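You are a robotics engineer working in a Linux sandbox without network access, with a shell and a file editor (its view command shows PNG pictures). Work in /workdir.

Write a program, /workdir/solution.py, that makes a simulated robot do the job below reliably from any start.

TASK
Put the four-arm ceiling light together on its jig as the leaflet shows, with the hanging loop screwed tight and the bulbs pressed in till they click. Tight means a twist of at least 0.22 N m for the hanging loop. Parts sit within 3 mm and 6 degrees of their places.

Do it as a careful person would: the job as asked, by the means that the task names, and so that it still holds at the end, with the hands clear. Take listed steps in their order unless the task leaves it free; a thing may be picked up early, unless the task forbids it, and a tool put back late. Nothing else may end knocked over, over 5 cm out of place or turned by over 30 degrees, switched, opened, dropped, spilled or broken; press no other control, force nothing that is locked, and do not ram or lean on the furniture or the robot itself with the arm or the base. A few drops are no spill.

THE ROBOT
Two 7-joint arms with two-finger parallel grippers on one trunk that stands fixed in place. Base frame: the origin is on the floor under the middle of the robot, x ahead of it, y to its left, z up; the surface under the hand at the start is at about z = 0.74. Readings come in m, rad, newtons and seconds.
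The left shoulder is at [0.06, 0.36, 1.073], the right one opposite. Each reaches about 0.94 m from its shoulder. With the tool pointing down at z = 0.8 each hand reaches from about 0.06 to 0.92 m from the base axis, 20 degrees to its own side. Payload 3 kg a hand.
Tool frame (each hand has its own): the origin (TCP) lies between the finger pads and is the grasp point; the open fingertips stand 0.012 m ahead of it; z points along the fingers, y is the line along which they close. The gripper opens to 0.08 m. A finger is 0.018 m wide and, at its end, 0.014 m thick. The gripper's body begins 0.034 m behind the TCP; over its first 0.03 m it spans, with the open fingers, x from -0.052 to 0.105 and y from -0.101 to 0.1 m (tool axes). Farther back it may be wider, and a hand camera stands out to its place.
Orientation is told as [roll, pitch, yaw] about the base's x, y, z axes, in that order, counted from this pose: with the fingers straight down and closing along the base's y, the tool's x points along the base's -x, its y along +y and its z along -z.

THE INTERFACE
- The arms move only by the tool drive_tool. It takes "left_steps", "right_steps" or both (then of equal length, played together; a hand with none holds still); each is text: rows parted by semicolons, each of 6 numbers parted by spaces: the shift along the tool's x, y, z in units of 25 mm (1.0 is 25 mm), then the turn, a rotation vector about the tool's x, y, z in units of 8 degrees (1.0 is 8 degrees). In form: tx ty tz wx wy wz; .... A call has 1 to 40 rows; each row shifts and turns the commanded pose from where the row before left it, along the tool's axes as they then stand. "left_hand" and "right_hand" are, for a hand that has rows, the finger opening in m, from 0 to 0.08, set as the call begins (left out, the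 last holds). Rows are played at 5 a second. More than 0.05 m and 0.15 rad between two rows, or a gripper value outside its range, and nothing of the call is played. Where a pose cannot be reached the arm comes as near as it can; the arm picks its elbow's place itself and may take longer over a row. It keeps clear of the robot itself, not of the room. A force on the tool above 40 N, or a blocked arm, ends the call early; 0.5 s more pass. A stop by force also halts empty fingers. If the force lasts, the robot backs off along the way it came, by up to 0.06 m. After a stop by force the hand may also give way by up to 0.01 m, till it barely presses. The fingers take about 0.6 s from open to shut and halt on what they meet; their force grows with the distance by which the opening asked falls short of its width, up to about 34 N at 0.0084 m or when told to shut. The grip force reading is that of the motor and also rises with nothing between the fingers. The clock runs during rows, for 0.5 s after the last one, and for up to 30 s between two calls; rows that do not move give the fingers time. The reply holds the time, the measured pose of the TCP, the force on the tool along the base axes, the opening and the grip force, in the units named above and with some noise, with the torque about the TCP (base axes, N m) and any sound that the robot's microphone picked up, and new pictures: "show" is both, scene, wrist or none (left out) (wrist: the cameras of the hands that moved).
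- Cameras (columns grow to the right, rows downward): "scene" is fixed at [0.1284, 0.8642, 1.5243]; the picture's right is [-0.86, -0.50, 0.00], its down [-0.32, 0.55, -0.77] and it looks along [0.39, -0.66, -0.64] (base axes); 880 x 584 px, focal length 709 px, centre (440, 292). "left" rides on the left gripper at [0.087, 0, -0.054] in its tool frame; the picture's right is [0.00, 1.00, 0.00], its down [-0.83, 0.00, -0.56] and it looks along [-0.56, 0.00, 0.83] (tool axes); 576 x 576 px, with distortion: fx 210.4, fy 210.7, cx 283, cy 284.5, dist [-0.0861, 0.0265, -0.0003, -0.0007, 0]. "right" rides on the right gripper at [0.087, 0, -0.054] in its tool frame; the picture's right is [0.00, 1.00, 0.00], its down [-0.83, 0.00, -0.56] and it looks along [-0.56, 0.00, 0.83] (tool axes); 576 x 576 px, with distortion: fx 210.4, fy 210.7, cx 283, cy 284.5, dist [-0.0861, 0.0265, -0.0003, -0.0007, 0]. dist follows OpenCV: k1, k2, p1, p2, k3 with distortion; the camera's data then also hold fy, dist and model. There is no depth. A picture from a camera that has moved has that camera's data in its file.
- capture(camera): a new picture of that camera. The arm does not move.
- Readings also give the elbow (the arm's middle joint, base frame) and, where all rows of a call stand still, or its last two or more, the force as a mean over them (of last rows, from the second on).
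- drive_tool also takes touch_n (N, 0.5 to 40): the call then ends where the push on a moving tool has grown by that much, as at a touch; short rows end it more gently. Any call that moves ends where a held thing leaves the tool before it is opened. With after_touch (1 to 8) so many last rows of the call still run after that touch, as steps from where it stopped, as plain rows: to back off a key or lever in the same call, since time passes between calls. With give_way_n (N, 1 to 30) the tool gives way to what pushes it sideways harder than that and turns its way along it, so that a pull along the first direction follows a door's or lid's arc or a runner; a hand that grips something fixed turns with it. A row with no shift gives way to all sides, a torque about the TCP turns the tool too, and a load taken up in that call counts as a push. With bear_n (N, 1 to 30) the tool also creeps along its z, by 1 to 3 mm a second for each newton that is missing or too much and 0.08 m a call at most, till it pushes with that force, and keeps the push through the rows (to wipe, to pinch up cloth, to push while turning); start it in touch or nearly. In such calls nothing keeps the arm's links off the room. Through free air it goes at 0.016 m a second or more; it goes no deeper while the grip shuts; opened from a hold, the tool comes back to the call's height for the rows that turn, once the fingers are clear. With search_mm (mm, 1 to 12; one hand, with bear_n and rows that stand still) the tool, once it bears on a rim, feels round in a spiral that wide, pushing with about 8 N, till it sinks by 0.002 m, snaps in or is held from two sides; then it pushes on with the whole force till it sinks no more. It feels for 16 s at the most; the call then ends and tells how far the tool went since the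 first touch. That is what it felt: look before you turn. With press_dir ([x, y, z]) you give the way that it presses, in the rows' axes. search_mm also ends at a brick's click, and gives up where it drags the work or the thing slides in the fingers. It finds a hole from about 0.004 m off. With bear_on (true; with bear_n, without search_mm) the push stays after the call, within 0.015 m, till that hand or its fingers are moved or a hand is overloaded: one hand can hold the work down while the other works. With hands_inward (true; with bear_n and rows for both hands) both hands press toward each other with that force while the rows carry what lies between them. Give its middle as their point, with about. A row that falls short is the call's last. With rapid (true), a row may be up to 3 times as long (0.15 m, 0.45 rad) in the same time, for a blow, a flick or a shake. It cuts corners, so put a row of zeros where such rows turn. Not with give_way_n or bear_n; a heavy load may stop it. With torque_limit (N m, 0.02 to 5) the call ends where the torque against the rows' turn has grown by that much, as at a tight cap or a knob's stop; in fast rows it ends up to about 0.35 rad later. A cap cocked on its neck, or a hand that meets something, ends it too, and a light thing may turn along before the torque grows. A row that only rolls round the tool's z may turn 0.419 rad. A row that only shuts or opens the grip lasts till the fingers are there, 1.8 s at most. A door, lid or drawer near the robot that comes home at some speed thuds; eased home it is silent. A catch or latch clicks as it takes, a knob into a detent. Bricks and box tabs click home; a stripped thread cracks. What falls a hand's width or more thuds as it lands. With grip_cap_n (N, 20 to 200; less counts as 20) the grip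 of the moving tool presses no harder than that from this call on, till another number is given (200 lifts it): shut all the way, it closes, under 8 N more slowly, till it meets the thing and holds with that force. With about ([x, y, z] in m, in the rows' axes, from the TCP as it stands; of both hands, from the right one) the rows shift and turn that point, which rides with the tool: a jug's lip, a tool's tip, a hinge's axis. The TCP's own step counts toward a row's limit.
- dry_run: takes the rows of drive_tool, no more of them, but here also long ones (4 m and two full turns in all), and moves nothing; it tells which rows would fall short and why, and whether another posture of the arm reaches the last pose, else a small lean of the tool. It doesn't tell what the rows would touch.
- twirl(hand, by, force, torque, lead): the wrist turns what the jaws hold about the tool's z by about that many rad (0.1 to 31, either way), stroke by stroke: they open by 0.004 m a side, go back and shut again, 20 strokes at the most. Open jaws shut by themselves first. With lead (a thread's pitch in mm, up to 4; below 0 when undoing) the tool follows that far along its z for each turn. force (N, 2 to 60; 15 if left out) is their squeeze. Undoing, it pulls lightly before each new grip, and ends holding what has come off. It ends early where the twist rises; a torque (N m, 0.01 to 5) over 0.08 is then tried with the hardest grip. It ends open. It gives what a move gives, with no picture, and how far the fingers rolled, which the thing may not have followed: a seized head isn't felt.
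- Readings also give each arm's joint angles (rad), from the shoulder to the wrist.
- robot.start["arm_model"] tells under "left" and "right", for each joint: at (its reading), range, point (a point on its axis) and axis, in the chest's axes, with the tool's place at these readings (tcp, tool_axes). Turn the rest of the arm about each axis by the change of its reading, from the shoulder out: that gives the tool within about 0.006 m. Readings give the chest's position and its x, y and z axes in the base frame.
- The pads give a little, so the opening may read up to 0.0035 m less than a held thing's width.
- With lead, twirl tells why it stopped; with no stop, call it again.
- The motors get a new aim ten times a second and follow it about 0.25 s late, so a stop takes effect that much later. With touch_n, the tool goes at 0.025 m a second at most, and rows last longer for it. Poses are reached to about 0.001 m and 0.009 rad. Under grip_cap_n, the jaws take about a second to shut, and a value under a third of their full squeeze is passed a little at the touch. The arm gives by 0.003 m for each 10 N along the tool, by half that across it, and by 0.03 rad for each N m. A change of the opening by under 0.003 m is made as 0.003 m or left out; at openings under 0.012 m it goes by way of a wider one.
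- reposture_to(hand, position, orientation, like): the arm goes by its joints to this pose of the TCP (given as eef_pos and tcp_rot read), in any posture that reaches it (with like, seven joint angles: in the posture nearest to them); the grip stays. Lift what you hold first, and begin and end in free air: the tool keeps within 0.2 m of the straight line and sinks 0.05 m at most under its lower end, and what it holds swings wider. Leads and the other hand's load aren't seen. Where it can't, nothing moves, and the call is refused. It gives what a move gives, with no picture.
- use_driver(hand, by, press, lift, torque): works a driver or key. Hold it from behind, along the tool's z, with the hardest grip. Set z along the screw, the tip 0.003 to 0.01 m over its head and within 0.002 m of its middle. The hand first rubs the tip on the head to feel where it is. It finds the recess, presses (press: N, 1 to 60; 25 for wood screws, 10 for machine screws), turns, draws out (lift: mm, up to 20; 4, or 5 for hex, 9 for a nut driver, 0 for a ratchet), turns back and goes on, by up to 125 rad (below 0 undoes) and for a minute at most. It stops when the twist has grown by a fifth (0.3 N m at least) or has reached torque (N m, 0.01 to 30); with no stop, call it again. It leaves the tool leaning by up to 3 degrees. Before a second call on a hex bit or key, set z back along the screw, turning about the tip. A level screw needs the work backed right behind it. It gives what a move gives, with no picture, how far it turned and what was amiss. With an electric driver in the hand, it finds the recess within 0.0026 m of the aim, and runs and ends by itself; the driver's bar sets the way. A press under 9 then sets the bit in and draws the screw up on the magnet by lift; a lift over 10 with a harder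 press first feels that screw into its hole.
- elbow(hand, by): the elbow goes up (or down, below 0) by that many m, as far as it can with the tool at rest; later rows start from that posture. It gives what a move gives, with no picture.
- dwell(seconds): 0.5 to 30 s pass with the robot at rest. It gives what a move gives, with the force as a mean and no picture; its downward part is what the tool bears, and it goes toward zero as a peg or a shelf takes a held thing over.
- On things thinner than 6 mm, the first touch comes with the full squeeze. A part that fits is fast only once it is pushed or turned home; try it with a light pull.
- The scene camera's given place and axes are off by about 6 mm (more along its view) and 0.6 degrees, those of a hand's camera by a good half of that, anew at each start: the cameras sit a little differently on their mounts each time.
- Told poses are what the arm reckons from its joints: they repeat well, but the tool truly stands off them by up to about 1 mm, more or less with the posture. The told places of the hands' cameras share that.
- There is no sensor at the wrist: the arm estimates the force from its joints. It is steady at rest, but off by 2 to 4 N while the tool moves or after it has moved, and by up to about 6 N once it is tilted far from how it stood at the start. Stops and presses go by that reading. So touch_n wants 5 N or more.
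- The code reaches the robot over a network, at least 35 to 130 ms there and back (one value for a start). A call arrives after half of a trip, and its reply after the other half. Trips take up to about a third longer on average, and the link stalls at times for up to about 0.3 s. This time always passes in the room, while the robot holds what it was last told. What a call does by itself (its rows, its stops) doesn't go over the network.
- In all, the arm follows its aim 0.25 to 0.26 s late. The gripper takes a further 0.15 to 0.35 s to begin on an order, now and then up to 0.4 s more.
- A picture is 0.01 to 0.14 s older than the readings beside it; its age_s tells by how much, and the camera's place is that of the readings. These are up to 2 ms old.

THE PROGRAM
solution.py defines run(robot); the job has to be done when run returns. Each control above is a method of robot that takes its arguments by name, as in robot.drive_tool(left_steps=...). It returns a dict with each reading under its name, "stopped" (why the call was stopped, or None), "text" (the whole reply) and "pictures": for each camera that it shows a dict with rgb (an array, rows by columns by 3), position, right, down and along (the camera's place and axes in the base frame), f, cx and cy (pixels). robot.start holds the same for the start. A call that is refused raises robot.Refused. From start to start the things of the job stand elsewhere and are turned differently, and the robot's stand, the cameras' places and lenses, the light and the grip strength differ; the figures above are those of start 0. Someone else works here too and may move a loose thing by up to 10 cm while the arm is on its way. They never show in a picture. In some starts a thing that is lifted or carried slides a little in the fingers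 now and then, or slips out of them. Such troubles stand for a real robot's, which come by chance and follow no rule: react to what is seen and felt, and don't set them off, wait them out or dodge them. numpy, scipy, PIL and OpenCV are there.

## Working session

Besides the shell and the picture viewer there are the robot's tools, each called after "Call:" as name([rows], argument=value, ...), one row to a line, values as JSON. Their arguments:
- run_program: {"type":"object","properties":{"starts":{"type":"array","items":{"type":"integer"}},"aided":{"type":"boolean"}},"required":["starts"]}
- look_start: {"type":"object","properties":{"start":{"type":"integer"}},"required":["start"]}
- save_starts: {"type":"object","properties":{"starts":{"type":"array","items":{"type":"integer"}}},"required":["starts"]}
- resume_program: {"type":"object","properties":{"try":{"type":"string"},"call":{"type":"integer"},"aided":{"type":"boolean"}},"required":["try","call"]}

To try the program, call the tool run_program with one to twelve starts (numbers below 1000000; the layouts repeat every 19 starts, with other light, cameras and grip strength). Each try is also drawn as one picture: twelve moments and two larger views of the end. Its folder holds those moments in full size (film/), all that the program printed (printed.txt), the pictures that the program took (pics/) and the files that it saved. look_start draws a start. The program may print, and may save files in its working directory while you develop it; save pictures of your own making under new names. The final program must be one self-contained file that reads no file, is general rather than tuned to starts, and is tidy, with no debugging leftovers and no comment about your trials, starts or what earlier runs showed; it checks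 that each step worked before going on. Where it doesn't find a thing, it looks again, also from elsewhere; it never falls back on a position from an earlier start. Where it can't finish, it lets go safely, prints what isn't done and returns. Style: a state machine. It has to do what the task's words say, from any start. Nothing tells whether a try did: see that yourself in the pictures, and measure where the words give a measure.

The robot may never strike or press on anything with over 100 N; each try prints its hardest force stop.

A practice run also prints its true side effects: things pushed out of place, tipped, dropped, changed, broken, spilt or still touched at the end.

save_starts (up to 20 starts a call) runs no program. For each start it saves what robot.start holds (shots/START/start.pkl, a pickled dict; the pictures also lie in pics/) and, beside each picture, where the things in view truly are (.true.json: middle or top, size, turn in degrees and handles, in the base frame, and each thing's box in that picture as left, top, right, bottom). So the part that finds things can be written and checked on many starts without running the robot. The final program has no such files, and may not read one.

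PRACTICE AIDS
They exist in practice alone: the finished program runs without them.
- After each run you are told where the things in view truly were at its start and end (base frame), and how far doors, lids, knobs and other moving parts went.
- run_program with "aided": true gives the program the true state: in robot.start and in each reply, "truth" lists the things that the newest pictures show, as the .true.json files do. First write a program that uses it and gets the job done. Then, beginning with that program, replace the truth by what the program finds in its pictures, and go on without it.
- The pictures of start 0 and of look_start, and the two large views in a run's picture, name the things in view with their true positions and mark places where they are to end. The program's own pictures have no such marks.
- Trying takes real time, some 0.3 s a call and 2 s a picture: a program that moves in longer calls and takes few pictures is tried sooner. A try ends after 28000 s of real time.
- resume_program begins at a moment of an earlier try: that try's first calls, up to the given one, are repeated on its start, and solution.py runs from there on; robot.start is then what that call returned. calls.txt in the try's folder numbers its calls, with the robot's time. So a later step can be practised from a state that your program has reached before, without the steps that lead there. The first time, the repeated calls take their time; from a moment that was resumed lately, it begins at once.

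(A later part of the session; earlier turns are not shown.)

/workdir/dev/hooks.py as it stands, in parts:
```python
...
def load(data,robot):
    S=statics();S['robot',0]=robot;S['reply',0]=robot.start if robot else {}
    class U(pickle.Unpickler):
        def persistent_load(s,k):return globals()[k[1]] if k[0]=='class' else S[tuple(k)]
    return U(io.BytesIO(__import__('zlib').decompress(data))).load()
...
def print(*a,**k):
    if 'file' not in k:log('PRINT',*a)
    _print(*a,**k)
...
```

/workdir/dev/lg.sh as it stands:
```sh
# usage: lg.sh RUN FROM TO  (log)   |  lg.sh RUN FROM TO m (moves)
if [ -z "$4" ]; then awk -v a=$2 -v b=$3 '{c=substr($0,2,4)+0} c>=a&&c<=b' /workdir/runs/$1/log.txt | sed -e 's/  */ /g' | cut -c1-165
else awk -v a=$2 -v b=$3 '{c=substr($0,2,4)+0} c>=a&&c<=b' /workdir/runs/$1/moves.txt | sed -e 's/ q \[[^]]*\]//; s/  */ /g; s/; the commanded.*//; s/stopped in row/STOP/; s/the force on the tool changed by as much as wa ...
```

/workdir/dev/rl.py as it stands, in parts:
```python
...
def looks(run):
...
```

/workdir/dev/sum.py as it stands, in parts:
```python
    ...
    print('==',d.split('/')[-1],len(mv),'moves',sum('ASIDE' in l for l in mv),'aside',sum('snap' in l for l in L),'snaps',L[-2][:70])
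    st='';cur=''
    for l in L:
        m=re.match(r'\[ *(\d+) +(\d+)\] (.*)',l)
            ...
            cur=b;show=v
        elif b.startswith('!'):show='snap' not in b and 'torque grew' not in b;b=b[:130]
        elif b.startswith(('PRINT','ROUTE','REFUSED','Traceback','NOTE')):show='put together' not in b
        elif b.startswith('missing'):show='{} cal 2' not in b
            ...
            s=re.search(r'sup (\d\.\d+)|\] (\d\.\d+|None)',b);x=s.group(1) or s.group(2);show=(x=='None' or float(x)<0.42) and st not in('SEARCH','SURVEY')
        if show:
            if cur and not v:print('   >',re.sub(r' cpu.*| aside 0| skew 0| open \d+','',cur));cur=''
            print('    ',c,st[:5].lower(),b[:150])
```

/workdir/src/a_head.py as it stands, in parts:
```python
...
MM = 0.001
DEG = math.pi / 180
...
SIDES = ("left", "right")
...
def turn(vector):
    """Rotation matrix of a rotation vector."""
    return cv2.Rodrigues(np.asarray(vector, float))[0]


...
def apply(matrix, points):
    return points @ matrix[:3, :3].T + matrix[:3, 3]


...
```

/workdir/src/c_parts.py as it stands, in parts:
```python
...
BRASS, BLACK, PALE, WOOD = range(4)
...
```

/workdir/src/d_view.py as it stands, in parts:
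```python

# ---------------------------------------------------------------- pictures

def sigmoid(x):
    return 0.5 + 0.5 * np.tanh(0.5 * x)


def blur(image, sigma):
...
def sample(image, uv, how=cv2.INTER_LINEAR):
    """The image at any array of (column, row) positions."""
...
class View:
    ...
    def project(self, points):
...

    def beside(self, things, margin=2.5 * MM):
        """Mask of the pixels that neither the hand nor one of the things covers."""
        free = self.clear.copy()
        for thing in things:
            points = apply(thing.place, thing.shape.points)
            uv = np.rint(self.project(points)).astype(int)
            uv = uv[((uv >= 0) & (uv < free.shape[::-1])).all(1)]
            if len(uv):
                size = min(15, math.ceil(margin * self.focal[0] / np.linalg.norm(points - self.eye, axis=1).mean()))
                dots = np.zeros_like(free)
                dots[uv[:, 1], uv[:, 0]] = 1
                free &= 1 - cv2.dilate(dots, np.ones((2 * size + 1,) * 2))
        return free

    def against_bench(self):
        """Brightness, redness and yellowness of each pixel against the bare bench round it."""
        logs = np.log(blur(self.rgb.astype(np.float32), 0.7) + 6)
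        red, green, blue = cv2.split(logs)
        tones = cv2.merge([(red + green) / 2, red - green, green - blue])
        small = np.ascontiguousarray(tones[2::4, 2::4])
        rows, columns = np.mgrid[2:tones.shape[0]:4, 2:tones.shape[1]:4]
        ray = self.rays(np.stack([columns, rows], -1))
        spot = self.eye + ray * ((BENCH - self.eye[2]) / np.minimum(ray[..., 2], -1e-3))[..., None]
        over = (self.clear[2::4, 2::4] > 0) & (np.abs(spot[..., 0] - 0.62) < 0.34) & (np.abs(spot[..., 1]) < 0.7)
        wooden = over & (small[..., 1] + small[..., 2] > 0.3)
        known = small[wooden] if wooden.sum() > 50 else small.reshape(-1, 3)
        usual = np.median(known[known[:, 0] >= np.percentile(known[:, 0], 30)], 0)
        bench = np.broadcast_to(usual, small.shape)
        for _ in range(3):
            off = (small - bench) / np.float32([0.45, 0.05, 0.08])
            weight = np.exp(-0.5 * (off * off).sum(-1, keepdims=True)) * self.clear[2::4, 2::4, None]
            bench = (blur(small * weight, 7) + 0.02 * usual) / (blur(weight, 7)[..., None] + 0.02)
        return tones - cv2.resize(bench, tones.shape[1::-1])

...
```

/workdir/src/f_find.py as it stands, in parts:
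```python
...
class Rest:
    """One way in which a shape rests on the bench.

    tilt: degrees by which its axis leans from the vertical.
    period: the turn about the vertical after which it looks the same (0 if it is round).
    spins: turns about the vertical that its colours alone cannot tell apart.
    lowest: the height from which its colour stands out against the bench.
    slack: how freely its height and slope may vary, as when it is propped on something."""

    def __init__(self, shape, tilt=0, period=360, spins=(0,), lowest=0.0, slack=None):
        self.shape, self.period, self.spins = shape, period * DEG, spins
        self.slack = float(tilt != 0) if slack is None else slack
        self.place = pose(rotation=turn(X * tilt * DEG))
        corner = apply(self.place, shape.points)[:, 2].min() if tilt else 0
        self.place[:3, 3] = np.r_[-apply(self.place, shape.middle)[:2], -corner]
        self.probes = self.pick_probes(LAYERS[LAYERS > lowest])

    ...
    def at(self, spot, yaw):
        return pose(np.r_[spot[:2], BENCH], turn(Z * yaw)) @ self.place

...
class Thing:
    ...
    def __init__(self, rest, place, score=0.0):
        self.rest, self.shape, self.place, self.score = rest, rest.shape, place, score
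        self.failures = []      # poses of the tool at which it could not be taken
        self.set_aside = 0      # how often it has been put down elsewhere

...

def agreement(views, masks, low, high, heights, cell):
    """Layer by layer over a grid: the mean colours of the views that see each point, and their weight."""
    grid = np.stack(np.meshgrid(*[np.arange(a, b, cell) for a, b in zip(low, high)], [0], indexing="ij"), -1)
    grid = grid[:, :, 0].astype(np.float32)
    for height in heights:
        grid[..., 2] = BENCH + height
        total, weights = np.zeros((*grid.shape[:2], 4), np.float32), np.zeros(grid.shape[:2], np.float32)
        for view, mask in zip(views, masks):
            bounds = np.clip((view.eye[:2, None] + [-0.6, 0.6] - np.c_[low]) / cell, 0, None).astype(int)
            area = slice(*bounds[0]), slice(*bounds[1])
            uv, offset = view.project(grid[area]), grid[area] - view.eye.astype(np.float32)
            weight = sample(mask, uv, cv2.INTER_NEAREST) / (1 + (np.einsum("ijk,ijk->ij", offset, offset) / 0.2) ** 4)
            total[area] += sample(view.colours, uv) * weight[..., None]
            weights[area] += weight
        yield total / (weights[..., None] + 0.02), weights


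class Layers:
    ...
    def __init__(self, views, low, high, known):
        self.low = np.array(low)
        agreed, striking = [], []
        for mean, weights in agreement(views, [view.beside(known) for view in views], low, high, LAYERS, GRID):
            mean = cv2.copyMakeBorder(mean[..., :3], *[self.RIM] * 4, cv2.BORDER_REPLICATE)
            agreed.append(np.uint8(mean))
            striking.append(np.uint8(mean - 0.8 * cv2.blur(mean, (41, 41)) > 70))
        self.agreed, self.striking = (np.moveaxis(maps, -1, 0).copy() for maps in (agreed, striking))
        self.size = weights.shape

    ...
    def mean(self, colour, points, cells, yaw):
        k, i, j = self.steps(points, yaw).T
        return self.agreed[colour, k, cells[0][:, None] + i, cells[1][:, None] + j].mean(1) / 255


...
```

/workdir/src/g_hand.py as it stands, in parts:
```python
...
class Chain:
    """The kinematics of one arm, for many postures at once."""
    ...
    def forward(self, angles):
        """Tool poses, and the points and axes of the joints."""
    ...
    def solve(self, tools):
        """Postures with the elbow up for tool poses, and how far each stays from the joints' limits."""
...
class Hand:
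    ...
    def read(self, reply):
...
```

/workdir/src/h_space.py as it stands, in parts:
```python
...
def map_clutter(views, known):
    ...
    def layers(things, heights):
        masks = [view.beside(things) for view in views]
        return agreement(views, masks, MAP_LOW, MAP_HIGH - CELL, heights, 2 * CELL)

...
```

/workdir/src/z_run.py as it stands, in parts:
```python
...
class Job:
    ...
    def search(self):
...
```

```bash
cd /workdir; python - <<'E'
import re
s=open('dev/sum.py').read()
s=s.replace("    st='';cur=''\n","    st='';cur='';shown=0\n").replace("        if show:\n","        shown+=show\n        if show and shown<(200 if v else 32):\n")
s=s.replace("show='snap' not in b and 'torque grew' not in b;b=b[:130]","show='snap' not in b and 'torque grew' not in b;b=re.sub(r\"', 'stopped.*|; the comm.*|the (left|right) tool went since the first touch\",'',b)[:110]")
s=s.replace("show='put together' not in b","show='put together' not in b and 'left the tool' not in b and 'tight True' not in b")
open('dev/sum.py','w').write(s)
E
for r in 2 3 5 6 8 10; do echo == $r; awk '/MOVE/{p=($0~/BULB/ && $0~/SEAT/)} p' runs/025_start$r/log.txt | grep -E "MOVE|hold|snap|first touch|support BULB.*tilt 9|lower gap" | grep -v "F \[.*\] *$" | sed -e 's/  */ /g; s/cost.*along/along/; s/aside 0 skew 0//; s/cpu.*//; s/, .stopped.*//; s/the right tool went since the//' | cut -c1-125 | head -24; done
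```

```text
== 2
[ 407 1192] MOVE right BULB [ 650. -143.6 752.2] along 29  pitch 35 open 39 yaw -25 -> SEAT [618.1 48.7 839.5] 
[ 415 1237] support BULB [ 649.6 -142.3 752.3] 0.65 ERR [-113.5 45.2 -0.6] tilt 93.6/76
[ 422 1256] hold True sup 0.55 moved [-0.5 1.3 -0.3] [-0.1 -0.1 -0. ] ERR [ 53.4 -68.8 144.8] tilt 0.5/94
[ 424 1258] hold True sup 0.62 moved [-0.4 0.2 -0.1] [-0.1 -0. -0. ] ERR [ 53.7 -66.9 134.1] tilt 0.1/94
[ 426 1261] lower gap 13.3 xy [-0.4 0.6] F [-0.4 1.7 0.6] stop
[ 427 1269] ! [' first touch: [-0.0005, -0.0037, 0.001]'
[ 453 1324] MOVE right BULB [ 638.1 -138.1 752.5] along 29  pitch 45 open 39 yaw -239 -> SEAT [780.7 48.5 839.5] 
[ 455 1331] support BULB [ 638.1 -137.8 752.5] 0.68 ERR [-0.3 -0.7 0.5] tilt 93.2/94
[ 462 1351] hold True sup 0.51 moved [-1. 1.2 -0. ] [-0.4 -0.8 -0. ] ERR [-1.6 -0.4 0.3] tilt 0.8/3
[ 464 1354] hold True sup 0.57 moved [-0. 0.8 -0.3] [-0.3 -0.3 -0. ] ERR [-1.8 -0. 0.5] tilt 0.4/3
[ 466 1356] lower gap 6.0 xy [-0.1 -0.1] F [-0.7 0.6 1. ] stop
[ 471 1362] ! ['heard: snap']
[ 489 1404] MOVE left BULB [458.6 198.3 752.2] along 29  pitch 45 open 39 yaw -266 -> SEAT [618.4 211.4 839.5] 
[ 495 1440] support BULB [459.6 198.6 752.5] 0.63 ERR [-0.3 -1.5 0.5] tilt 93.5/94
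[ 502 1463] hold True sup 0.59 moved [-0.4 -0.4 -0.2] [0.2 0.7 0. ] ERR [ 0.2 -0.2 0.4] tilt 0.7/2
[ 504 1465] hold True sup 0.56 moved [0.2 0.1 0. ] [-0. 0.2 0. ] ERR [-0.9 -0.3 0.3] tilt 0.5/1
[ 506 1468] lower gap 5.7 xy [ 0.4 -0.5] F [3.1 3.1 1.8] stop
[ 510 1473] ! ['heard: snap']
[ 533 1558] MOVE left BULB [ 643.3 -136.5 752.2] along 29  pitch 45 open 39 yaw -152 -> SEAT [781. 211.1 839.5] 
[ 540 1599] support BULB [ 644.5 -136.5 752.3] 0.65 ERR [0.5 1. 0.3] tilt 91.8/94
[ 547 1621] hold True sup 0.59 moved [-0.1 0.1 -0.9] [-0.1 1.1 -0. ] ERR [0.6 0.5 0.3] tilt 1.2/3
[ 549 1624] hold True sup 0.59 moved [ 0.4 0.2 -0.4] [-0. 0.9 0. ] ERR [ 0.2 0.4 -0.3] tilt 0.6/1
[ 551 1627] lower gap 5.5 xy [-0.1 0. ] F [ 4. 0.6 -2.3] stop
[ 555 1632] ! ['heard: snap']
== 3
[ 440 1249] MOVE right BULB [ 602.4 -480.8 752.3] along 29  pitch 35 open 39 yaw -108 -> SEAT [ 569.5 -201.4 839.5] 
[ 442 1259] support BULB [ 603.6 -480.7 752.5] 0.63 ERR [ 0.9 -0.6 0.6] tilt 92.9/94
[ 449 1278] hold True sup 0.51 moved [-0.4 0.7 0.9] [-0.1 -1.3 0. ] ERR [-0.4 -0.3 0.6] tilt 1.7/2
[ 452 1281] hold True sup 0.51 moved [-0.5 0. -0.4] [ 0.1 1.9 -0. ] ERR [-1.4 0.8 1.1] tilt 2.1/3
[ 454 1284] lower gap 6.4 xy [-0.4 -0.1] F [0.4 1.9 3.6] stop
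[ 457 1288] ! ['heard: snap']
[ 461 1292] MOVE right BULB [ 805.8 -434.9 752.6] along 29  pitch 35 open 39 yaw -154 -> SEAT [ 732.1 -201.4 839.5] 
[ 464 1307] support BULB [ 806. -435.1 752.7] 0.65 ERR [ 1. -0.6 0.8] tilt 92.2/94
[ 464 1307] support BULB [ 729.2 -406.2 752.5] None ERR [-77.9 28.1 0.6] tilt 92.9/94
[ 471 1328] hold True sup 0.54 moved [-1. -0.1 -1.2] [ 0.2 1.1 -0. ] ERR [-0.1 0.3 0.7] tilt 0.9/2
[ 473 1330] hold True sup 0.54 moved [ 0.4 -0.1 0.4] [ 0.1 -0.4 -0. ] ERR [0. 0.4 0.5] tilt 0.5/1
[ 475 1334] lower gap 5.5 xy [0.1 0. ] F [-0.5 -0.5 2.3] stop
[ 479 1338] ! ['heard: snap']
[ 483 1343] MOVE right BULB [ 663.9 -344.6 752.4] along 29  pitch 35 open 39 yaw -23 -> SEAT [569.5 -38.8 839.5] 
[ 486 1359] support BULB [ 663.6 -344. 752.5] 0.67 ERR [-0.4 0.4 0.5] tilt 92.8/94
[ 486 1359] support BULB [ 729.2 -406.2 752.5] None ERR [ 65.1 -61.9 0.6] tilt 92.9/94
[ 494 1392] hold True sup 0.61 moved [-0.7 -0.2 -0.5] [ 0.2 1.6 -0. ] ERR [ 0.1 -0.1 0.7] tilt 1.5/2
[ 497 1395] hold True sup 0.64 moved [-0.5 0.1 0.3] [ 0.2 -0.2 0. ] ERR [0.5 0.2 0.8] tilt 0.3/1
[ 499 1398] lower gap 6.4 xy [-0.6 0.3] F [ 1.6 -1.3 4. ] stop
[ 503 1403] ! ['heard: snap']
[ 523 1461] MOVE left BULB [ 400.9 -379.9 752.4] along 29  pitch 45 open 39 yaw 60 -> SEAT [732.1 -38.8 839.5] 
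[ 530 1502] support BULB [ 400. -379.6 752.4] 0.67 ERR [-168.6 -180.6 -115.5] tilt 92.5/0
[ 537 1525] hold True sup 0.58 moved [-1.1 0.1 -0.1] [ 0.2 -0.1 -0. ] ERR [160. -0.2 28.9] tilt 0.2/0
[ 540 1528] hold True sup 0.62 moved [-0.7 0.1 0. ] [ 0. -0.1 0. ] ERR [ 1.3 161.6 17.1] tilt 0.2/0
== 5
[ 427 1300] MOVE right BULB [ 690.3 -351.3 752.5] along 29  pitch 45 open 39 yaw -152 -> SEAT [ 570.4 -202.5 839.5] 
[ 433 1338] support BULB [ 691. -351.9 752.4] 0.69 ERR [ 2. -2.4 0.5] tilt 92.9/94
[ 433 1338] support BULB [ 713.5 -428.2 752.7] 0.82 ERR [-74.4 -2.6 0.7] tilt 92.8/94
[ 440 1357] hold True sup 0.59 moved [-1.2 0. -1. ] [0.2 0.2 0. ] ERR [ 0.6 -1. 0.4] tilt 0.3/1
[ 443 1360] hold True sup 0.65 moved [-0. -0.1 -0.1] [0.3 0.5 0. ] ERR [ 0.6 -1.5 0.2] tilt 0.4/1
[ 445 1363] lower gap 5.5 xy [0.2 0.5] F [-2.5 1.9 1.9] stop
[ 448 1367] ! ['heard: snap']
[ 468 1420] MOVE right BULB [ 640.7 -322.2 752.7] along 29  pitch 35 open 39 yaw -90 -> SEAT [ 733. -202.9 839.5] 
[ 470 1427] support BULB [ 640.6 -322. 752.9] 0.66 ERR [ 1.6 -0.8 1. ] tilt 93.7/94
[ 477 1445] hold True sup 0.54 moved [-0.4 -0.3 -0.9] [0. 1.2 0. ] ERR [ 0.6 -1.3 0.7] tilt 1.2/2
[ 479 1448] hold True sup 0.55 moved [ 0.6 -0. -0.9] [ 0. 1.3 -0. ] ERR [ 0.6 -2.4 0.5] tilt 1.3/0
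[ 481 1450] lower gap 14.7 xy [0.1 0.1] F [-1.2 4.1 2.9] stop
[ 482 1454] ! [' first touch: [-0.0016, -0.0021, -0.0088]'
[ 483 1456] lower gap 6.0 xy [ 0.1 -0.2] F [-2. 3.5 5.2] stop
[ 487 1460] ! ['heard: snap']
[ 506 1517] MOVE left BULB [ 438.5 -101. 752.6] along 29  pitch 45 open 39 yaw -119 -> SEAT [570.8 -39.8 839.5] 
[ 513 1555] support BULB [ 438.4 -100. 752.7] 0.64 ERR [ 0.9 -0. 0.7] tilt 90.4/94
[ 520 1576] hold True sup 0.55 moved [-0.2 0.2 -0.1] [-0.1 1.8 -0. ] ERR [ 0.9 -0.2 -0.2] tilt 1.6/4
[ 522 1578] hold True sup 0.60 moved [-0.1 0. -0.5] [-0. 1.1 0. ] ERR [ 0.9 -0.8 -0. ] tilt 1.3/2
[ 524 1581] lower gap 5.7 xy [-0. -0.4] F [-1.1 -0.6 0.1] stop
[ 528 1586] ! ['heard: snap']
[ 551 1662] MOVE left BULB [ 381. -359.2 752.3] along 29  pitch 35 open 39 yaw 55 -> SEAT [733.4 -40.2 839.5] 
[ 557 1700] support BULB [ 380.1 -358.7 752.4] 0.64 ERR [-189.5 -159.6 -115.6] tilt 92.6/0
[ 564 1725] hold True sup 0.48 moved [-1.2 0.3 -0.6] [ 0.1 -0.5 0. ] ERR [ 2.1 159.4 30. ] tilt 0.6/0
== 6
[ 397 1158] MOVE right BULB [387.8 106.5 751.6] along 29  pitch 35 open 39 yaw 30 -> SEAT [569.3 99.3 839.5] 
[ 399 1167] support BULB [386.2 106.2 751.9] 0.62 ERR [-0.8 -0.4 -0.1] tilt 92.3/94
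[ 399 1167] support BULB [419.3 19.8 752.6] 0.5 ERR [-0.7 1. 0.7] tilt 93.9/94
[ 406 1187] hold True sup 0.43 moved [-0.4 0.5 0.3] [-0.2 -1.2 -0. ] ERR [-0.7 0.3 -1. ] tilt 1.4/2
[ 409 1191] hold True sup 0.50 moved [-0.4 -0.1 0.3] [ 0.1 -1.1 -0. ] ERR [-0.4 0.4 -0.2] tilt 1.4/3
[ 411 1194] lower gap 5.5 xy [-0.5 0.1] F [-1.8 -1.1 0.1] stop
[ 415 1198] ! ['heard: snap']
[ 419 1203] MOVE right BULB [616.9 -26.1 753.3] along 29  pitch 45 open 39 yaw -71 -> SEAT [732. 99.4 839.5] 
[ 422 1214] support BULB [615.3 -25.6 753.6] 0.66 ERR [-1. 1.5 1.7] tilt 96.2/94
[ 429 1234] hold True sup 0.40 moved [-1.7 -0.3 -0.9] [ 0.4 -2.5 0. ] ERR [-0.7 -1.9 0.3] tilt 2.8/3
[ 431 1236] hold True sup 0.43 moved [-0.1 -0.4 -0.1] [ 0.3 -0.6 -0. ] ERR [ 0.1 -2.4 0.4] tilt 0.7/2
[ 433 1238] lower gap 14.5 xy [ 0.3 -0.1] F [-0.4 -0.3 -0.1] stop
[ 434 1242] ! [' first touch: [0.0002, -0.0028, -0.0089]'
[ 435 1244] lower gap 5.7 xy [ 0.4 -0.1] F [ 0. -0.3 1.6] stop
[ 440 1250] ! ['heard: snap']
[ 444 1254] MOVE left BULB [419.3 19.8 752.6] along 29  pitch 45 open 39 yaw -90 -> SEAT [569.2 261.9 839.5] 
[ 451 1297] support BULB [420.9 19.7 752.6] 0.66 ERR [0.9 0.8 0.6] tilt 94.2/94
[ 458 1319] hold True sup 0.72 moved [-1. 0.1 0.3] [-0.2 -1. -0. ] ERR [ 0.2 0.5 -0.3] tilt 0.9/1
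[ 460 1322] hold True sup 0.69 moved [-0.2 0. 0.2] [-0.1 -0.5 0. ] ERR [ 0.1 -0.5 0.3] tilt 0.5/1
[ 462 1324] lower gap 4.5 xy [-0.6 -0.4] F [-1. 0.3 -3.8] stop
[ 492 1401] MOVE left BULB [ 478.9 -121.1 752.3] along 29  pitch 45 open 39 yaw -151 -> SEAT [731.9 262. 839.5] 
[ 498 1440] support BULB [ 480.2 -120.7 752.4] 0.68 ERR [ -87.8 -219.1 -115.6] tilt 90.2/0
[ 505 1462] hold True sup 0.52 moved [-1.1 0.7 -0.7] [-0.4 -0.1 0. ] ERR [162.5 0.9 29.4] tilt 0.4/0
[ 507 1465] hold True sup 0.58 moved [0.4 0.5 0. ] [-0.3 0.8 0. ] ERR [162.4 -0.9 17. ] tilt 0.8/0
== 8
[ 458 1438] MOVE left BULB [ 491.6 -232.8 752.4] along 29  pitch 45 open 39 yaw -146 -> SEAT [668.2 112.7 839.5] 
[ 466 1486] support BULB [ 490.7 -234. 752.3] 0.7 ERR [-0.4 -0.4 0.4] tilt 93.5/94
[ 474 1516] hold True sup 0.65 moved [-0.1 0.6 -0.1] [0.1 1.5 0. ] ERR [ 0.2 0.4 -0.3] tilt 1.7/1
[ 476 1518] hold True sup 0.66 moved [-0. 0. 0.1] [0.1 0.5 0. ] ERR [ 0.9 -0.1 -0.1] tilt 0.5/1
[ 478 1521] lower gap 5.4 xy [0.2 0.5] F [2.6 1.3 3.1] stop
[ 482 1526] ! ['heard: snap']
[ 504 1602] MOVE right BULB [ 679.2 -201. 753. ] along 29  pitch 45 open 39 yaw -120 -> SEAT [668.4 -49.9 839.5] 
[ 506 1611] support BULB [ 680.4 -199.6 752.8] 0.66 ERR [-134. 68.4 0.8] tilt 92.5/94
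[ 513 1630] hold True sup 0.72 moved [-1.1 0.1 -0.6] [-0.1 -0.4 0. ] ERR [ -0.4 -161.2 30.2] tilt 0.4/0
[ 515 1633] hold True sup 0.67 moved [-0.1 0. 0. ] [-0.1 0.1 -0. ] ERR [ -0.8 -159.6 17. ] tilt 0.4/0
[ 517 1636] lower gap 5.7 xy [0.9 0.2] F [-2.4 -0.1 1.7] stop
[ 521 1641] ! ['heard: snap']
[ 540 1687] MOVE right BULB [ 700.3 -239.8 752.4] along 29  pitch 35 open 39 yaw -241 -> SEAT [831. -49.7 839.5] 
[ 542 1694] support BULB [ 700.5 -240. 752.5] 0.67 ERR [ 1. -1. 0.6] tilt 93.7/94
[ 549 1714] hold True sup 0.46 moved [-1.3 -0.6 -0.7] [0. 0.6 0. ] ERR [0. 1. 0.1] tilt 0.4/1
[ 551 1716] hold True sup 0.56 moved [-1. -0. 0.2] [-0. -0.4 0. ] ERR [-0.1 1.2 0.4] tilt 0.4/1
[ 553 1720] lower gap 6.1 xy [ 0. -0.3] F [-2.2 -0.1 2.5] stop
[ 558 1726] ! ['heard: snap']
[ 577 1772] MOVE left BULB [ 599.7 -219.1 752.5] along 29  pitch 45 open 39 yaw -190 -> SEAT [830.9 112.9 839.5] 
[ 583 1813] support BULB [ 599.2 -220.5 752.3] 0.72 ERR [-0.6 -0.7 0.3] tilt 91.3/94
[ 590 1834] hold True sup 0.63 moved [-0.6 0.2 -0.4] [0.1 1.2 0. ] ERR [ 0.2 -0.3 -0.3] tilt 1.2/3
[ 592 1837] hold True sup 0.66 moved [ 0.1 0.1 -0.4] [0.1 1.3 0. ] ERR [0.4 0.2 0.3] tilt 1.3/2
[ 594 1840] lower gap 5.7 xy [-0.3 -0.2] F [1.6 1. 2.8] stop
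[ 599 1847] ! ['heard: snap']
== 10
[ 465 1421] MOVE right BULB [ 493.7 -266.9 752.7] along 29  pitch 35 open 39 yaw -129 -> SEAT [ 619.4 -152.1 839.5] 
[ 469 1442] support BULB [ 493.6 -266.8 752.7] 0.71 ERR [0.3 0.1 0.8] tilt 93.4/94
[ 469 1442] support BULB [ 584.8 -267.2 752.8] 0.69 ERR [ 0.8 -0.8 0.9] tilt 92.2/94
[ 476 1465] hold True sup 0.67 moved [1. 0.6 0.7] [-0.2 -0.9 0. ] ERR [-0.1 -0.1 0.1] tilt 1.1/4
[ 479 1468] hold True sup 0.57 moved [ 1.1 -0.2 0.5] [ 0.2 0.5 -0. ] ERR [-1.5 1. 1.1] tilt 0.4/7
[ 481 1470] lower gap 15.3 xy [0.4 0.3] F [2.1 0.1 1. ] stop
[ 482 1476] ! [' first touch: [-0.0017, 0.0028, -0.0081]'
[ 483 1477] lower gap 5.6 xy [ 0.5 -0.1] F [ 1.1 -0.9 2.8] stop
[ 494 1490] MOVE right BULB [439.3 39.3 752.6] along 29  pitch 45 open 39 yaw -89 -> SEAT [ 782. -152.1 839.5] 
[ 497 1508] support BULB [439.9 39.5 752.6] 0.64 ERR [-179.2 191.6 -115.4] tilt 91.1/0
[ 504 1532] hold True sup 0.55 moved [-0.4 0.3 -0.5] [-0.2 0.1 -0. ] ERR [162.7 -0.9 29.7] tilt 0.4/0
[ 506 1535] hold True sup 0.65 moved [-0.2 0.2 -1. ] [-0.3 1.7 0. ] ERR [161.7 0.6 17.6] tilt 1.5/0
[ 508 1538] lower gap 6.0 xy [ 0.7 -0. ] F [ 0.2 -0.2 1.8] stop
[ 512 1542] ! ['heard: snap']
[ 516 1547] MOVE right BULB [ 534.2 -394.7 752.3] along 29  pitch 45 open 39 yaw 86 -> SEAT [782. 10.6 839.5] 
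[ 519 1561] support BULB [ 534.2 -394.9 752.5] 0.69 ERR [ 0.1 -2. 0.6] tilt 93.5/94
[ 527 1587] hold True sup 0.44 moved [-1.1 0.2 -0.2] [0.2 0.1 0. ] ERR [ 0.2 -0.6 -0.2] tilt 0.2/2
[ 529 1590] hold True sup 0.56 moved [-0.4 -0.7 0.2] [0.5 0.2 0. ] ERR [ 0.9 -1.4 -0.2] tilt 0.6/2
[ 531 1593] lower gap 5.5 xy [-0. 0.5] F [-2.1 -2.7 6.3] stop
[ 536 1599] ! ['heard: snap']
[ 554 1643] MOVE left BULB [ 399.3 -300.2 752.3] along 29  pitch 45 open 39 yaw -180 -> SEAT [619.4 10.5 839.5] 
[ 567 1701] hold True sup 0.55 moved [-0.2 -0.5 -0.3] [ 0.3 1.4 -0. ] ERR [-0.5 0.3 0.2] tilt 1.1/5
[ 569 1703] hold True sup 0.53 moved [-0.1 -0.1 -0.1] [ 0.2 1. -0. ] ERR [-1. -0.8 -0.2] tilt 1.1/4
[ 571 1706] lower gap 5.6 xy [-0.1 -0.9] F [0.9 1.1 3.8] stop
```

```bash
cd /workdir; sh dev/lg.sh 025_start2 426 434 m; echo; sh dev/lg.sh 025_start6 462 476 m; echo; sh dev/lg.sh 025_start10 481 494 m;  sh dev/lg.sh 025_start10 491 494;  echo; sh dev/lg.sh 025_start10 571 578 m; grep -n snap runs/025_start{2,6,10}/log.txt | cut -c1-70
```

```text
[ 426 1261.2] r 6 {'touch_n': 7} -> [618.4 47.2 875.6] [ 0.2 -58.2 104.6] F [-0.4 1.7 0.6] T [-0.2, -0.14, 0.09] w 23.1 ["STOP 4 (right hand): touch
[ 427 1269.0] r 2 {'bear_n': 8, 'search_mm': 4, 'press_dir': [0.85, -0.0021, 0.5268]} -> [618.2 42.4 867.3] [ -0.9 -58.6 106. ] F [-0.7 0.3 7.4] T [-0.21, -0.09, -0.01] w 22.7 ['the right tool went si
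[ 428 1270.2] r 3 {'touch_n': 10} -> [618. 42.5 865.6] [ -0.5 -58.4 105.3] F [-2.5 1. 10.2] T [-0.12, -0.11, -0.05] w 22.7 
[ 429 1271.4] r 3 {} -> [617.9 42.6 865. ] [ -0.7 -58.4 105.4] F [-2.1 0.5 13.6] T [-0.15, -0.13, -0.07] w 22.7 
[ 430 1272.6] r 3 {} -> [618. 42.6 864.9] [ -0.8 -58.5 105.6] F [-3.1 -0.2 19.9] T [-0.15, -0.1, -0.05] w 22.7 
[ 431 1273.8] r 3 {} -> [618. 42.6 864.9] [ -0.9 -58.6 105.6] F [-3.9 -0.7 24.7] T [-0.13, -0.08, -0.05] w 22.7 
[ 432 1275.0] r 3 {} -> [618.3 42.7 864.8] [ -1. -58.6 105.8] F [-4.3 -0.9 29.2] T [-0.11, -0.07, -0.05] w 22.7 
[ 433 1276.1] r 3 {} -> [618.7 42.7 864.5] [ -1.2 -58.7 105.9] F [-4.8 -0.9 33.9] T [-0.1, -0.07, -0.02] w 22.7 
[ 434 1277.3] r 3 {} -> [619. 43. 864.2] [ -1.2 -58.7 105.9] F [-4.9 -1. 36.5] T [-0.09, -0.07, -0.01] w 22.7 

[ 462 1324.5] l 6 {'touch_n': 7} -> [571.4 265.6 868.1] [ -0.1 -47.4 -119.7] F [-1. 0.3 -3.8] T [-0.03, 0.01, 0.17] w 22.9 ['heard: snap', "STOP 6 (left hand): touch
[ 463 1325.7] l 3 {} -> [571.4 265.7 868. ] [ -0.1 -47.4 -119.8] F [-2.5 1.2 1.9] T [-0.08, 0.04, 0.17] w 22.9 
[ 464 1326.9] l 3 {} -> [571.5 265.8 868. ] [ -0.1 -47.5 -119.8] F [-3.9 1.3 8.4] T [-0.09, 0.04, 0.18] w 22.9 
[ 465 1328.1] l 3 {} -> [571.8 266. 867.9] [ -0.1 -47.5 -119.9] F [-5.5 1.4 14.5] T [-0.12, 0.09, 0.15] w 22.9 
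[ 466 1329.2] l 3 {} -> [572.1 266.3 867.8] [ 0. -47.6 -120. ] F [-6.7 1.7 19.7] T [-0.19, 0.1, 0.17] w 22.9 
[ 467 1330.4] l 3 {} -> [572.3 266.5 867.8] [ 0.1 -47.5 -120. ] F [-8.8 3.3 26.1] T [-0.18, 0.08, 0.16] w 22.9 
[ 468 1331.6] l 3 {} -> [572.4 266.6 867.7] [ 0.5 -47.5 -120.3] F [-7.6 2.4 31.5] T [-0.26, -0.01, 0.19] w 22.9 
[ 469 1332.8] l 3 {} -> [572.4 266.8 866.3] [ 0.6 -47.5 -120.4] F [-8.2 3.1 34.2] T [-0.33, 0.02, 0.21] w 22.9 
[ 470 1334.0] l 3 {} -> [572.8 267.1 864.8] [ 0.4 -47.5 -120.3] F [-8.8 3. 35.7] T [-0.28, -0.03, 0.28] w 22.9 
[ 471 1335.3] l 4 {} -> [572.7 267. 864.9] [ 0.5 -47.3 -120.3] F [-2.5 1.4 0. ] T [-0.13, -0.21, 0.28] w 22.8 
[ 472 1336.5] l 1 {'left_hand': 0.0388} -> [572.7 267. 864.9] [ 0.5 -47.3 -120.3] F [-2.5 1.4 -0.6] T [-0.2, -0.16, 0.29] w 38.9 
[ 473 1337.9] l 4 {} -> [572.3 266.9 910.2] [ 0.5 -47.3 -120.3] F [-0.6 0.9 -2.2] T [-0.3, 0.05, 0.13] w 38.9 
[ 474 1338.9] l 2 {'show': 'wrist'} -> [572.2 266.8 910.1] [ 0.5 -47.3 -120.3] F [-0.6 0.8 -1.8] T [-0.28, 0.05, 0.11] w 38.9 
[ 475 1348.3] l 40 {} -> [ 453.6 510.5 1079. ] [-16. -13.6 -50.2] F [ 0. 0. -1.] T [-0.03, 0.05, -0.14] w 38.9 
[ 476 1354.3] l 27 {} -> [ 299. 600.5 1148.4] [-0.1 -0.2 0. ] F [-0.5 2. 0. ] T [-0.24, -0.03, -0.03] w 38.9 

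[ 481 1470.3] r 6 {'touch_n': 7} -> [ 618.7 -152.6 881.5] [ -0.4 -57.4 105.5] F [2.1 0.1 1. ] T [0.1, -0.04, 0.15] w 22.4 ["STOP 3 (right hand): touch
[ 482 1475.7] r 2 {'bear_n': 8, 'search_mm': 4, 'press_dir': [0.8425, 0.0038, 0.5386]} -> [ 617.2 -149.8 873.6] [ -1.2 -58.2 106.1] F [1. 0.1 7.5] T [0.11, 0.14, -0.12] w 22.4 ['the right tool went si
[ 483 1476.8] r 3 {'touch_n': 10} -> [ 617.7 -149.9 871.8] [ -1.2 -58.2 106.2] F [ 1.1 -0.9 2.8] T [-0.01, 0.22, -0.1] w 22.4 ["STOP 3 (right hand): touch
[ 484 1478.0] r 3 {} -> [ 617.8 -149.9 871.8] [ -1.3 -58.2 106.3] F [ 0.2 -1.1 7.1] T [0.02, 0.26, -0.09] w 22.4 
[ 485 1479.2] r 3 {} -> [ 617.9 -150. 871.8] [ -1.3 -58.3 106.4] F [-1.1 -1.4 12.2] T [0.02, 0.3, -0.09] w 22.4 
[ 486 1480.3] r 3 {} -> [ 618. -150. 871.7] [ -1.3 -58.3 106.4] F [-2.4 -1.7 17.3] T [0.01, 0.34, -0.08] w 22.4 
[ 487 1481.5] r 3 {} -> [ 618.1 -150.1 871.7] [ -1.3 -58.4 106.4] F [-3.7 -2.1 22.5] T [0.02, 0.37, -0.1] w 22.4 
[ 488 1482.6] r 3 {} -> [ 618.2 -150.1 871.7] [ -1.3 -58.3 106.4] F [-4.8 -3.7 27.7] T [-0.01, 0.41, -0.1] w 22.4 
[ 489 1483.8] r 3 {} -> [ 618.1 -150.1 871.6] [ -1.3 -58.4 106.4] F [-6.1 -4.2 32.8] T [-0.03, 0.45, -0.11] w 22.4 
[ 490 1484.9] r 3 {} -> [ 618.3 -150.2 871.5] [ -1.5 -58.4 106.6] F [-7.1 -4.5 37.6] T [0.02, 0.46, -0.09] w 22.4 
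[ 491 1486.3] r 4 {} -> [ 618.4 -150.2 871.6] [ -1.3 -58.4 106.4] F [ 0.8 -0.6 4.9] T [0.03, 0.23, -0.08] w 22.4 
[ 492 1487.4] r 1 {'right_hand': 0.0388} -> [ 619.3 -149.9 870.6] [ -1.3 -58.4 106.4] F [ 0.5 -1. 2.8] T [0.0, 0.14, -0.11] w 38.6 
[ 493 1488.9] r 4 {} -> [ 618.6 -149.9 916.4] [ -1.4 -58.4 106.5] F [ 0.8 -1.4 -0.2] T [0.15, 0.06, -0.17] w 38.6 
[ 494 1489.9] r 2 {'show': 'wrist'} -> [ 618.7 -150. 916.1] [ -1.3 -58.4 106.4] F [ 1. -1.5 -0.4] T [0.16, 0.09, -0.14] w 38.6 
[ 491 1486] RELEASE
[ 494 1490] settle [ 0.4 0.2 -0.4] [-0. 0.1 -0. ]
[ 494 1490] seat sup 0.70 moved [-1.6 1.8 0.2] [ 0. 0. -0.4] [ 617.8 -150.3 839.7]
[ 494 1490] support BULB [ 618.4 -151.2 869.3] 0.63 ERR [-0.6 -0.2 0.1] tilt 0.8/0
[ 494 1490] CHOOSE
[ 494 1490] MOVE right BULB [439.3 39.3 752.6] cost 0.4 along 29 aside 0 skew 0 pitch 45 open 39 yaw -89 -> SEAT [ 782. -152.1 839.5] cpu 0.3
[ 494 1490] APPROACH

[ 571 1706.0] l 6 {'touch_n': 7} -> [623.2 16.2 869.8] [ 0.2 -47.4 -120.2] F [0.9 1.1 3.8] T [0.2, 0.09, 0.02] w 22.8 ["STOP 6 (left hand): touch
[ 572 1707.1] l 3 {} -> [623.2 16.3 869.5] [ 0.3 -47.5 -120.2] F [0.3 1.7 7.5] T [0.1, 0.05, 0.03] w 22.8 
[ 573 1708.3] l 3 {} -> [623.3 16.3 869.3] [ 0.3 -47.5 -120.3] F [-0.6 2.1 11.9] T [0.06, 0.09, 0.02] w 22.8 
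[ 574 1709.5] l 3 {} -> [622.9 16.7 868.4] [ 0.3 -47.6 -120.3] F [-3. 3. 14.5] T [0.03, 0.17, 0.0] w 22.8 ['heard: snap']
[ 575 1710.4] l 2 {} -> [623.1 16.7 868.5] [ 0. -47.9 -120.1] F [-1.1 2.8 2.5] T [0.09, 0.08, 0.08] w 22.8 
[ 576 1711.6] l 1 {'left_hand': 0.0388} -> [622.6 15.8 867.3] [ 0. -47.9 -120.1] F [0.6 1.9 2.4] T [0.1, 0.14, 0.07] w 38.9 
[ 577 1712.9] l 4 {} -> [623.4 15.9 912.7] [ -0.1 -47.8 -120. ] F [1.2 1.1 0.2] T [0.03, 0.24, -0.02] w 38.9 
[ 578 1713.9] l 2 {'show': 'wrist'} -> [623.4 15.7 912.6] [ 0. -47.9 -120.1] F [1.2 1.1 0.2] T [0.04, 0.24, 0.0] w 38.9 
runs/025_start2/log.txt:516:[ 471   1362]    ! ['heard: snap']
runs/025_start2/log.txt:555:[ 510   1473]    ! ['heard: snap']
runs/025_start2/log.txt:594:[ 555   1632]    ! ['heard: snap']
runs/025_start6/log.txt:458:[ 415   1198]    ! ['heard: snap']
runs/025_start6/log.txt:485:[ 440   1250]    ! ['heard: snap']
runs/025_start6/log.txt:548:[ 513   1472]    ! ['heard: snap']
runs/025_start10/log.txt:536:[ 512   1542]    ! ['heard: snap']
runs/025_start10/log.txt:561:[ 536   1599]    ! ['heard: snap']
runs/025_start10/log.txt:600:[ 574   1710]    ! ['heard: snap']
```

```bash
cd /workdir; cp -r src dev/src_025; python - <<'E'
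def sub(f,a,b,n=1):
    s=open('src/'+f).read();assert s.count(a)>=1,(f,a);assert n==0 or s.count(a)==n,(f,a,s.count(a));open('src/'+f,'w').write(s.replace(a,b))
s=open('src/d_view.py').read()
i=s.index('    def beside(');j=s.index('    def against_bench')
s=s[:i]+'''    def free_depth(self, things, alike=(BRASS, BLACK, PALE, WOOD), margin=2.5 * MM):
        """How far each pixel sees before it meets one of the things; 0 on the hand and on the colours given."""
        depth = self.clear * FAR
        for thing in things:
            points = apply(thing.place, thing.shape.points)
            away, uv = np.linalg.norm(points - self.eye, axis=1), np.rint(self.project(points)).astype(int)
            inside = ((uv >= 0) & (uv < depth.shape[::-1])).all(1)
            if inside.any():
                size = min(15, math.ceil(margin * self.focal[0] / away.mean()))
                reach = np.where(np.isin(thing.shape.colours, alike), 0, away + 2 * margin).astype(np.float32)
                dots = np.full_like(depth, FAR)
                np.minimum.at(dots, (uv[inside, 1], uv[inside, 0]), reach[inside])
                depth = np.minimum(depth, cv2.erode(dots, np.ones((2 * size + 1,) * 2)))
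        return depth

'''+s[j:]
s=s.replace('''# ---------------------------------------------------------------- pictures

''','''# ---------------------------------------------------------------- pictures

FAR = np.float32(9)


''')
s=s.replace("depth = self.clear * FAR","depth = self.clear.astype(np.float32) * FAR")
open('src/d_view.py','w').write(s)
sub('f_find.py','def agreement(views, masks,','def agreement(views, depths,')
sub('f_find.py','for view, mask in zip(views, masks):','for view, depth in zip(views, depths):')
sub('f_find.py','''            weight = sample(mask, uv, cv2.INTER_NEAREST) / (1 + (np.einsum("ijk,ijk->ij", offset, offset) / 0.2) ** 4)
''','''            square = np.einsum("ijk,ijk->ij", offset, offset)
            weight = (sample(depth, uv, cv2.INTER_NEAREST) ** 2 > square) / (1 + (square / 0.2) ** 4)
''')
sub('f_find.py','[view.beside(known) for view in views]','[view.free_depth(known) for view in views]')
sub('h_space.py','''        masks = [view.beside(things) for view in views]
        return agreement(views, masks,''','''        depths = [view.free_depth(things) for view in views]
        return agreement(views, depths,''')
sub('f_find.py','''    tilt: degrees by which its axis leans from the vertical.
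''','''    tilt, roll: degrees by which its axis leans from the vertical, and by which it is turned about that axis.
''')
sub('f_find.py','def __init__(self, shape, tilt=0, period=360,','def __init__(self, shape, tilt=0, roll=0, period=360,')
sub('f_find.py','turn(X * tilt * DEG))','turn(X * tilt * DEG) @ turn(Z * roll * DEG))')
sub('f_find.py','''        self.failures = []      # poses of the tool at which it could not be taken
''','')
E
python - <<'E'
exec(open('/workdir/dev/rl.py').read())
for run,cs in (('025_start4',range(201,215)),('025_start7',range(143,152))):
    L=looks(run)
    for c in cs:
        if c in L:print(run,c,[(t['centre'],t['tilt'],t['yaw']) for t in L[c]['truth'] if 'arm' in t['name'] and t['tilt']>10],L[c]['tool'][:3,3])
print(L[c-1 if c not in L else c]['truth'][0] if (c in L or c-1 in L) else '')
E
sh dev/lg.sh 025_start7 141 150; grep -E "^\[ 48[46]" runs/025_start9/moves.txt | sed 's/\[.left hand.*//' ; grep " r " runs/025_start9/moves.txt | awk '{c=substr($0,2,4)+0} c<484' | tail -1
```

```text
025_start4 203 [([0.693, 0.448, 0.75], 90, 17.0)] [0.7 0.5 0.9]
025_start4 205 [([0.693, 0.448, 0.75], 90, 17.0)] [0.6 0.5 0.9]
025_start4 207 [([0.693, 0.448, 0.75], 90, 17.0)] [0.6 0.4 0.9]
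025_start4 209 [([0.693, 0.448, 0.75], 90, 17.0)] [0.7 0.4 0.8]
025_start7 145 [([0.913, 0.375, 0.75], 90, -35.0)] [0.8 0.5 0.9]
025_start7 147 [([0.913, 0.375, 0.75], 90, -35.0)] [0.8 0.3 0.9]
025_start7 149 [([0.913, 0.375, 0.75], 90, -35.0)] [0.8 0.2 0.9]

[ 141 495] ! ['heard: thud', 'stopped in row 5 (left hand): the held thing left the tool; the commanded pose is now the measured one']
[ 141 495] ROUTE FAILED left [ 568.9 -101.7 883.2] stopped in row 5 (left hand): the held thing left the tool; the commanded pose is now the measured one
[ 142 496] PRINT The arm slipped out of the fingers.
[ 143 497] SEARCH
[ 145 505] settle [-0.1 0. 0.2] [-0.2 -0.1 0.1]
[ 147 512] settle [ 0.2 -0.3 -0.1] [-0.2 0. -0.2]
[ 149 520] settle [ 0.6 0.4 -0.2] [ 0.1 -0.1 -0.1]
[ 149 520] missing {} cal 2 cpu 2.7
[ 149 520] CHOOSE
[ 149 520] SURVEY
[ 484 1464.6] drive l 40 {} -> [ 377.5 -339.3  864.5] [ -0.2  45.4 165.6] F [ 2.9 -0.1 -1.8] T [-0.18, 0.15, -0.13] w 23.2 q [0.637, 1.035, 0.85, 1.491, -1.765, 1.124, -1.222] 
[ 486 1467.0] drive l 40 {} -> [ 377.5 -339.3  864.5] [ -0.2  45.4 165.6] F [ 3.1 -0.3 -2.3] T [-0.18, 0.13, -0.12] w 23.2 q [0.637, 1.035, 0.85, 1.491, -1.765, 1.124, -1.222] 
[ 475 1430.1] repos r 1 {'hand': 'right', 'position': [0.3, -0.6003, 1.1496], 'like': [-0.7865, -0.7006, 0.0, 2.511, 0.0016, 1.3327, -0.7877], 'orientation': [0.002, 0.0, 0.001]} -> [ 299.8 -599.9 1149.9] [0.1 0.  0.2] F [ 0.6 -1.4  0.5] T [0.07, 0.18, -0.07] w 38.7 q [-0.763, -0.702, -0.017, 2.512, -0.01, 1.333, -0.777] 
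```

```bash
cd /workdir; python - <<'E'
exec(open('/workdir/dev/env.py').read())
st=pickle.load(open('shots/0/start.pkl','rb'))
C={s:Chain(st['arm_model'][s],np.array(st['chest position'])) for s in SIDES}
np.set_printoptions(precision=3)
def sk(s,q):
    T,P,_=C[s].forward(np.array([q]));return np.vstack([P[0],T[0,:3,3]]),T[0]
l,T=sk('left',[0.637, 1.035, 0.85, 1.491, -1.765, 1.124, -1.222]);print(l)
q,lw=C['left'].solve([T]);print(q,lw);print(sk('left',q[0])[0])
r,_=sk('right',[-0.763, -0.702, -0.017, 2.512, -0.01, 1.333, -0.777]);print(r)
print(C['left'].limits)
import re
# how close did the wrist come to the other shoulder in all runs
for d in sorted(glob.glob('runs/02[45]*')):
    best=[]
    for line in open(d+'/moves.txt'):
        m=re.search(r'\] \w+ ([lr]) .* q (\[[^]]*\])',line)
        if m:
            s='left' if m.group(1)=='l' else 'right';P,T=sk(s,eval(m.group(2)))
            sh=C['right' if s=='left' else 'left'].points[1]
            best.append((round(min(np.linalg.norm(P[k]-sh) for k in (4,5,6)),3),round(np.hypot(*P[5,:2]),2),round(eval(m.group(2))[2],2),'meet' in line,line[:6]))
    print(d,sorted(best)[:2],'min trunk',min(b[1] for b in best),'max q3',max(abs(b[2]) for b in best))
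E
grep -l "would meet" runs/*/moves.txt
```

```text
[[ 0.06   0.36   1.073]
 [ 0.06   0.36   1.073]
 [ 0.278  0.198  1.234]
 [ 0.264  0.132  1.187]
 [ 0.276 -0.228  1.032]
 [ 0.276 -0.228  1.032]
 [ 0.309 -0.322  0.935]
 [ 0.378 -0.339  0.865]]
[[ 1.221  0.815  0.     1.503 -1.18   0.691 -1.263]] [0.591]
[[ 0.06   0.36   1.073]
 [ 0.06   0.36   1.073]
 [ 0.139  0.144  1.29 ]
 [ 0.158  0.091  1.23 ]
 [ 0.274 -0.226  1.029]
 [ 0.274 -0.226  1.029]
 [ 0.309 -0.322  0.935]
 [ 0.378 -0.339  0.865]]
[[ 0.06  -0.36   1.073]
 [ 0.06  -0.36   1.073]
 [-0.087 -0.219  1.314]
 [-0.043 -0.263  1.367]
 [ 0.237 -0.538  1.357]
 [ 0.237 -0.538  1.357]
 [ 0.3   -0.6    1.25 ]
 [ 0.3   -0.599  1.15 ]]
[[-2.862  2.862]
 [-1.728  1.728]
 [-2.862  2.862]
 [ 0.105  3.037]
 [-2.862  2.862]
 [-0.576  3.124]
 [-3.648  2.077]]
runs/024_start0 [(np.float64(0.331), np.float64(0.36), 0.44, False, '[ 454 '), (np.float64(0.332), np.float64(0.36), 0.44, False, '[ 455 ')] min trunk 0.36 max q3 2.33
runs/024_start1 [(np.float64(0.372), np.float64(0.46), 0.51, False, '[ 339 '), (np.float64(0.372), np.float64(0.46), 0.51, False, '[ 340 ')] min trunk 0.38 max q3 2.33
runs/025_start10 [(np.float64(0.27), np.float64(0.36), 0.8, False, '[ 559 '), (np.float64(0.27), np.float64(0.36), 0.8, False, '[ 560 ')] min trunk 0.36 max q3 1.3
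runs/025_start2 [(np.float64(0.404), np.float64(0.44), 0.56, False, '[ 488 '), (np.float64(0.405), np.float64(0.45), 0.56, False, '[ 489 ')] min trunk 0.42 max q3 2.33
runs/025_start3 [(np.float64(0.378), np.float64(0.45), 0.45, False, '[ 528 '), (np.float64(0.382), np.float64(0.45), 0.45, False, '[ 529 ')] min trunk 0.36 max q3 1.16
runs/025_start4 [(np.float64(0.343), np.float64(0.41), 0.93, False, '[ 124 '), (np.float64(0.344), np.float64(0.41), 0.93, False, '[ 123 ')] min trunk 0.37 max q3 1.36
runs/025_start5 [(np.float64(0.345), np.float64(0.42), 0.67, False, '[  59 '), (np.float64(0.346), np.float64(0.42), 0.67, False, '[  58 ')] min trunk 0.4 max q3 2.33
runs/025_start6 [(np.float64(0.39), np.float64(0.38), 0.65, False, '[ 497 '), (np.float64(0.39), np.float64(0.38), 0.65, False, '[ 498 ')] min trunk 0.37 max q3 1.13
runs/025_start7 [(np.float64(0.36), np.float64(0.43), 0.02, False, '[  83 '), (np.float64(0.36), np.float64(0.43), 0.02, False, '[  84 ')] min trunk 0.43 max q3 0.6
runs/025_start8 [(np.float64(0.334), np.float64(0.43), 0.8, False, '[ 465 '), (np.float64(0.334), np.float64(0.43), 0.8, False, '[ 466 ')] min trunk 0.43 max q3 2.32
runs/025_start9 [(np.float64(0.251), np.float64(0.36), 0.51, False, '[ 981 '), (np.float64(0.251), np.float64(0.36), 0.51, True, '[ 980 ')] min trunk 0.36 max q3 2.33
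runs/025_start9/moves.txt
```

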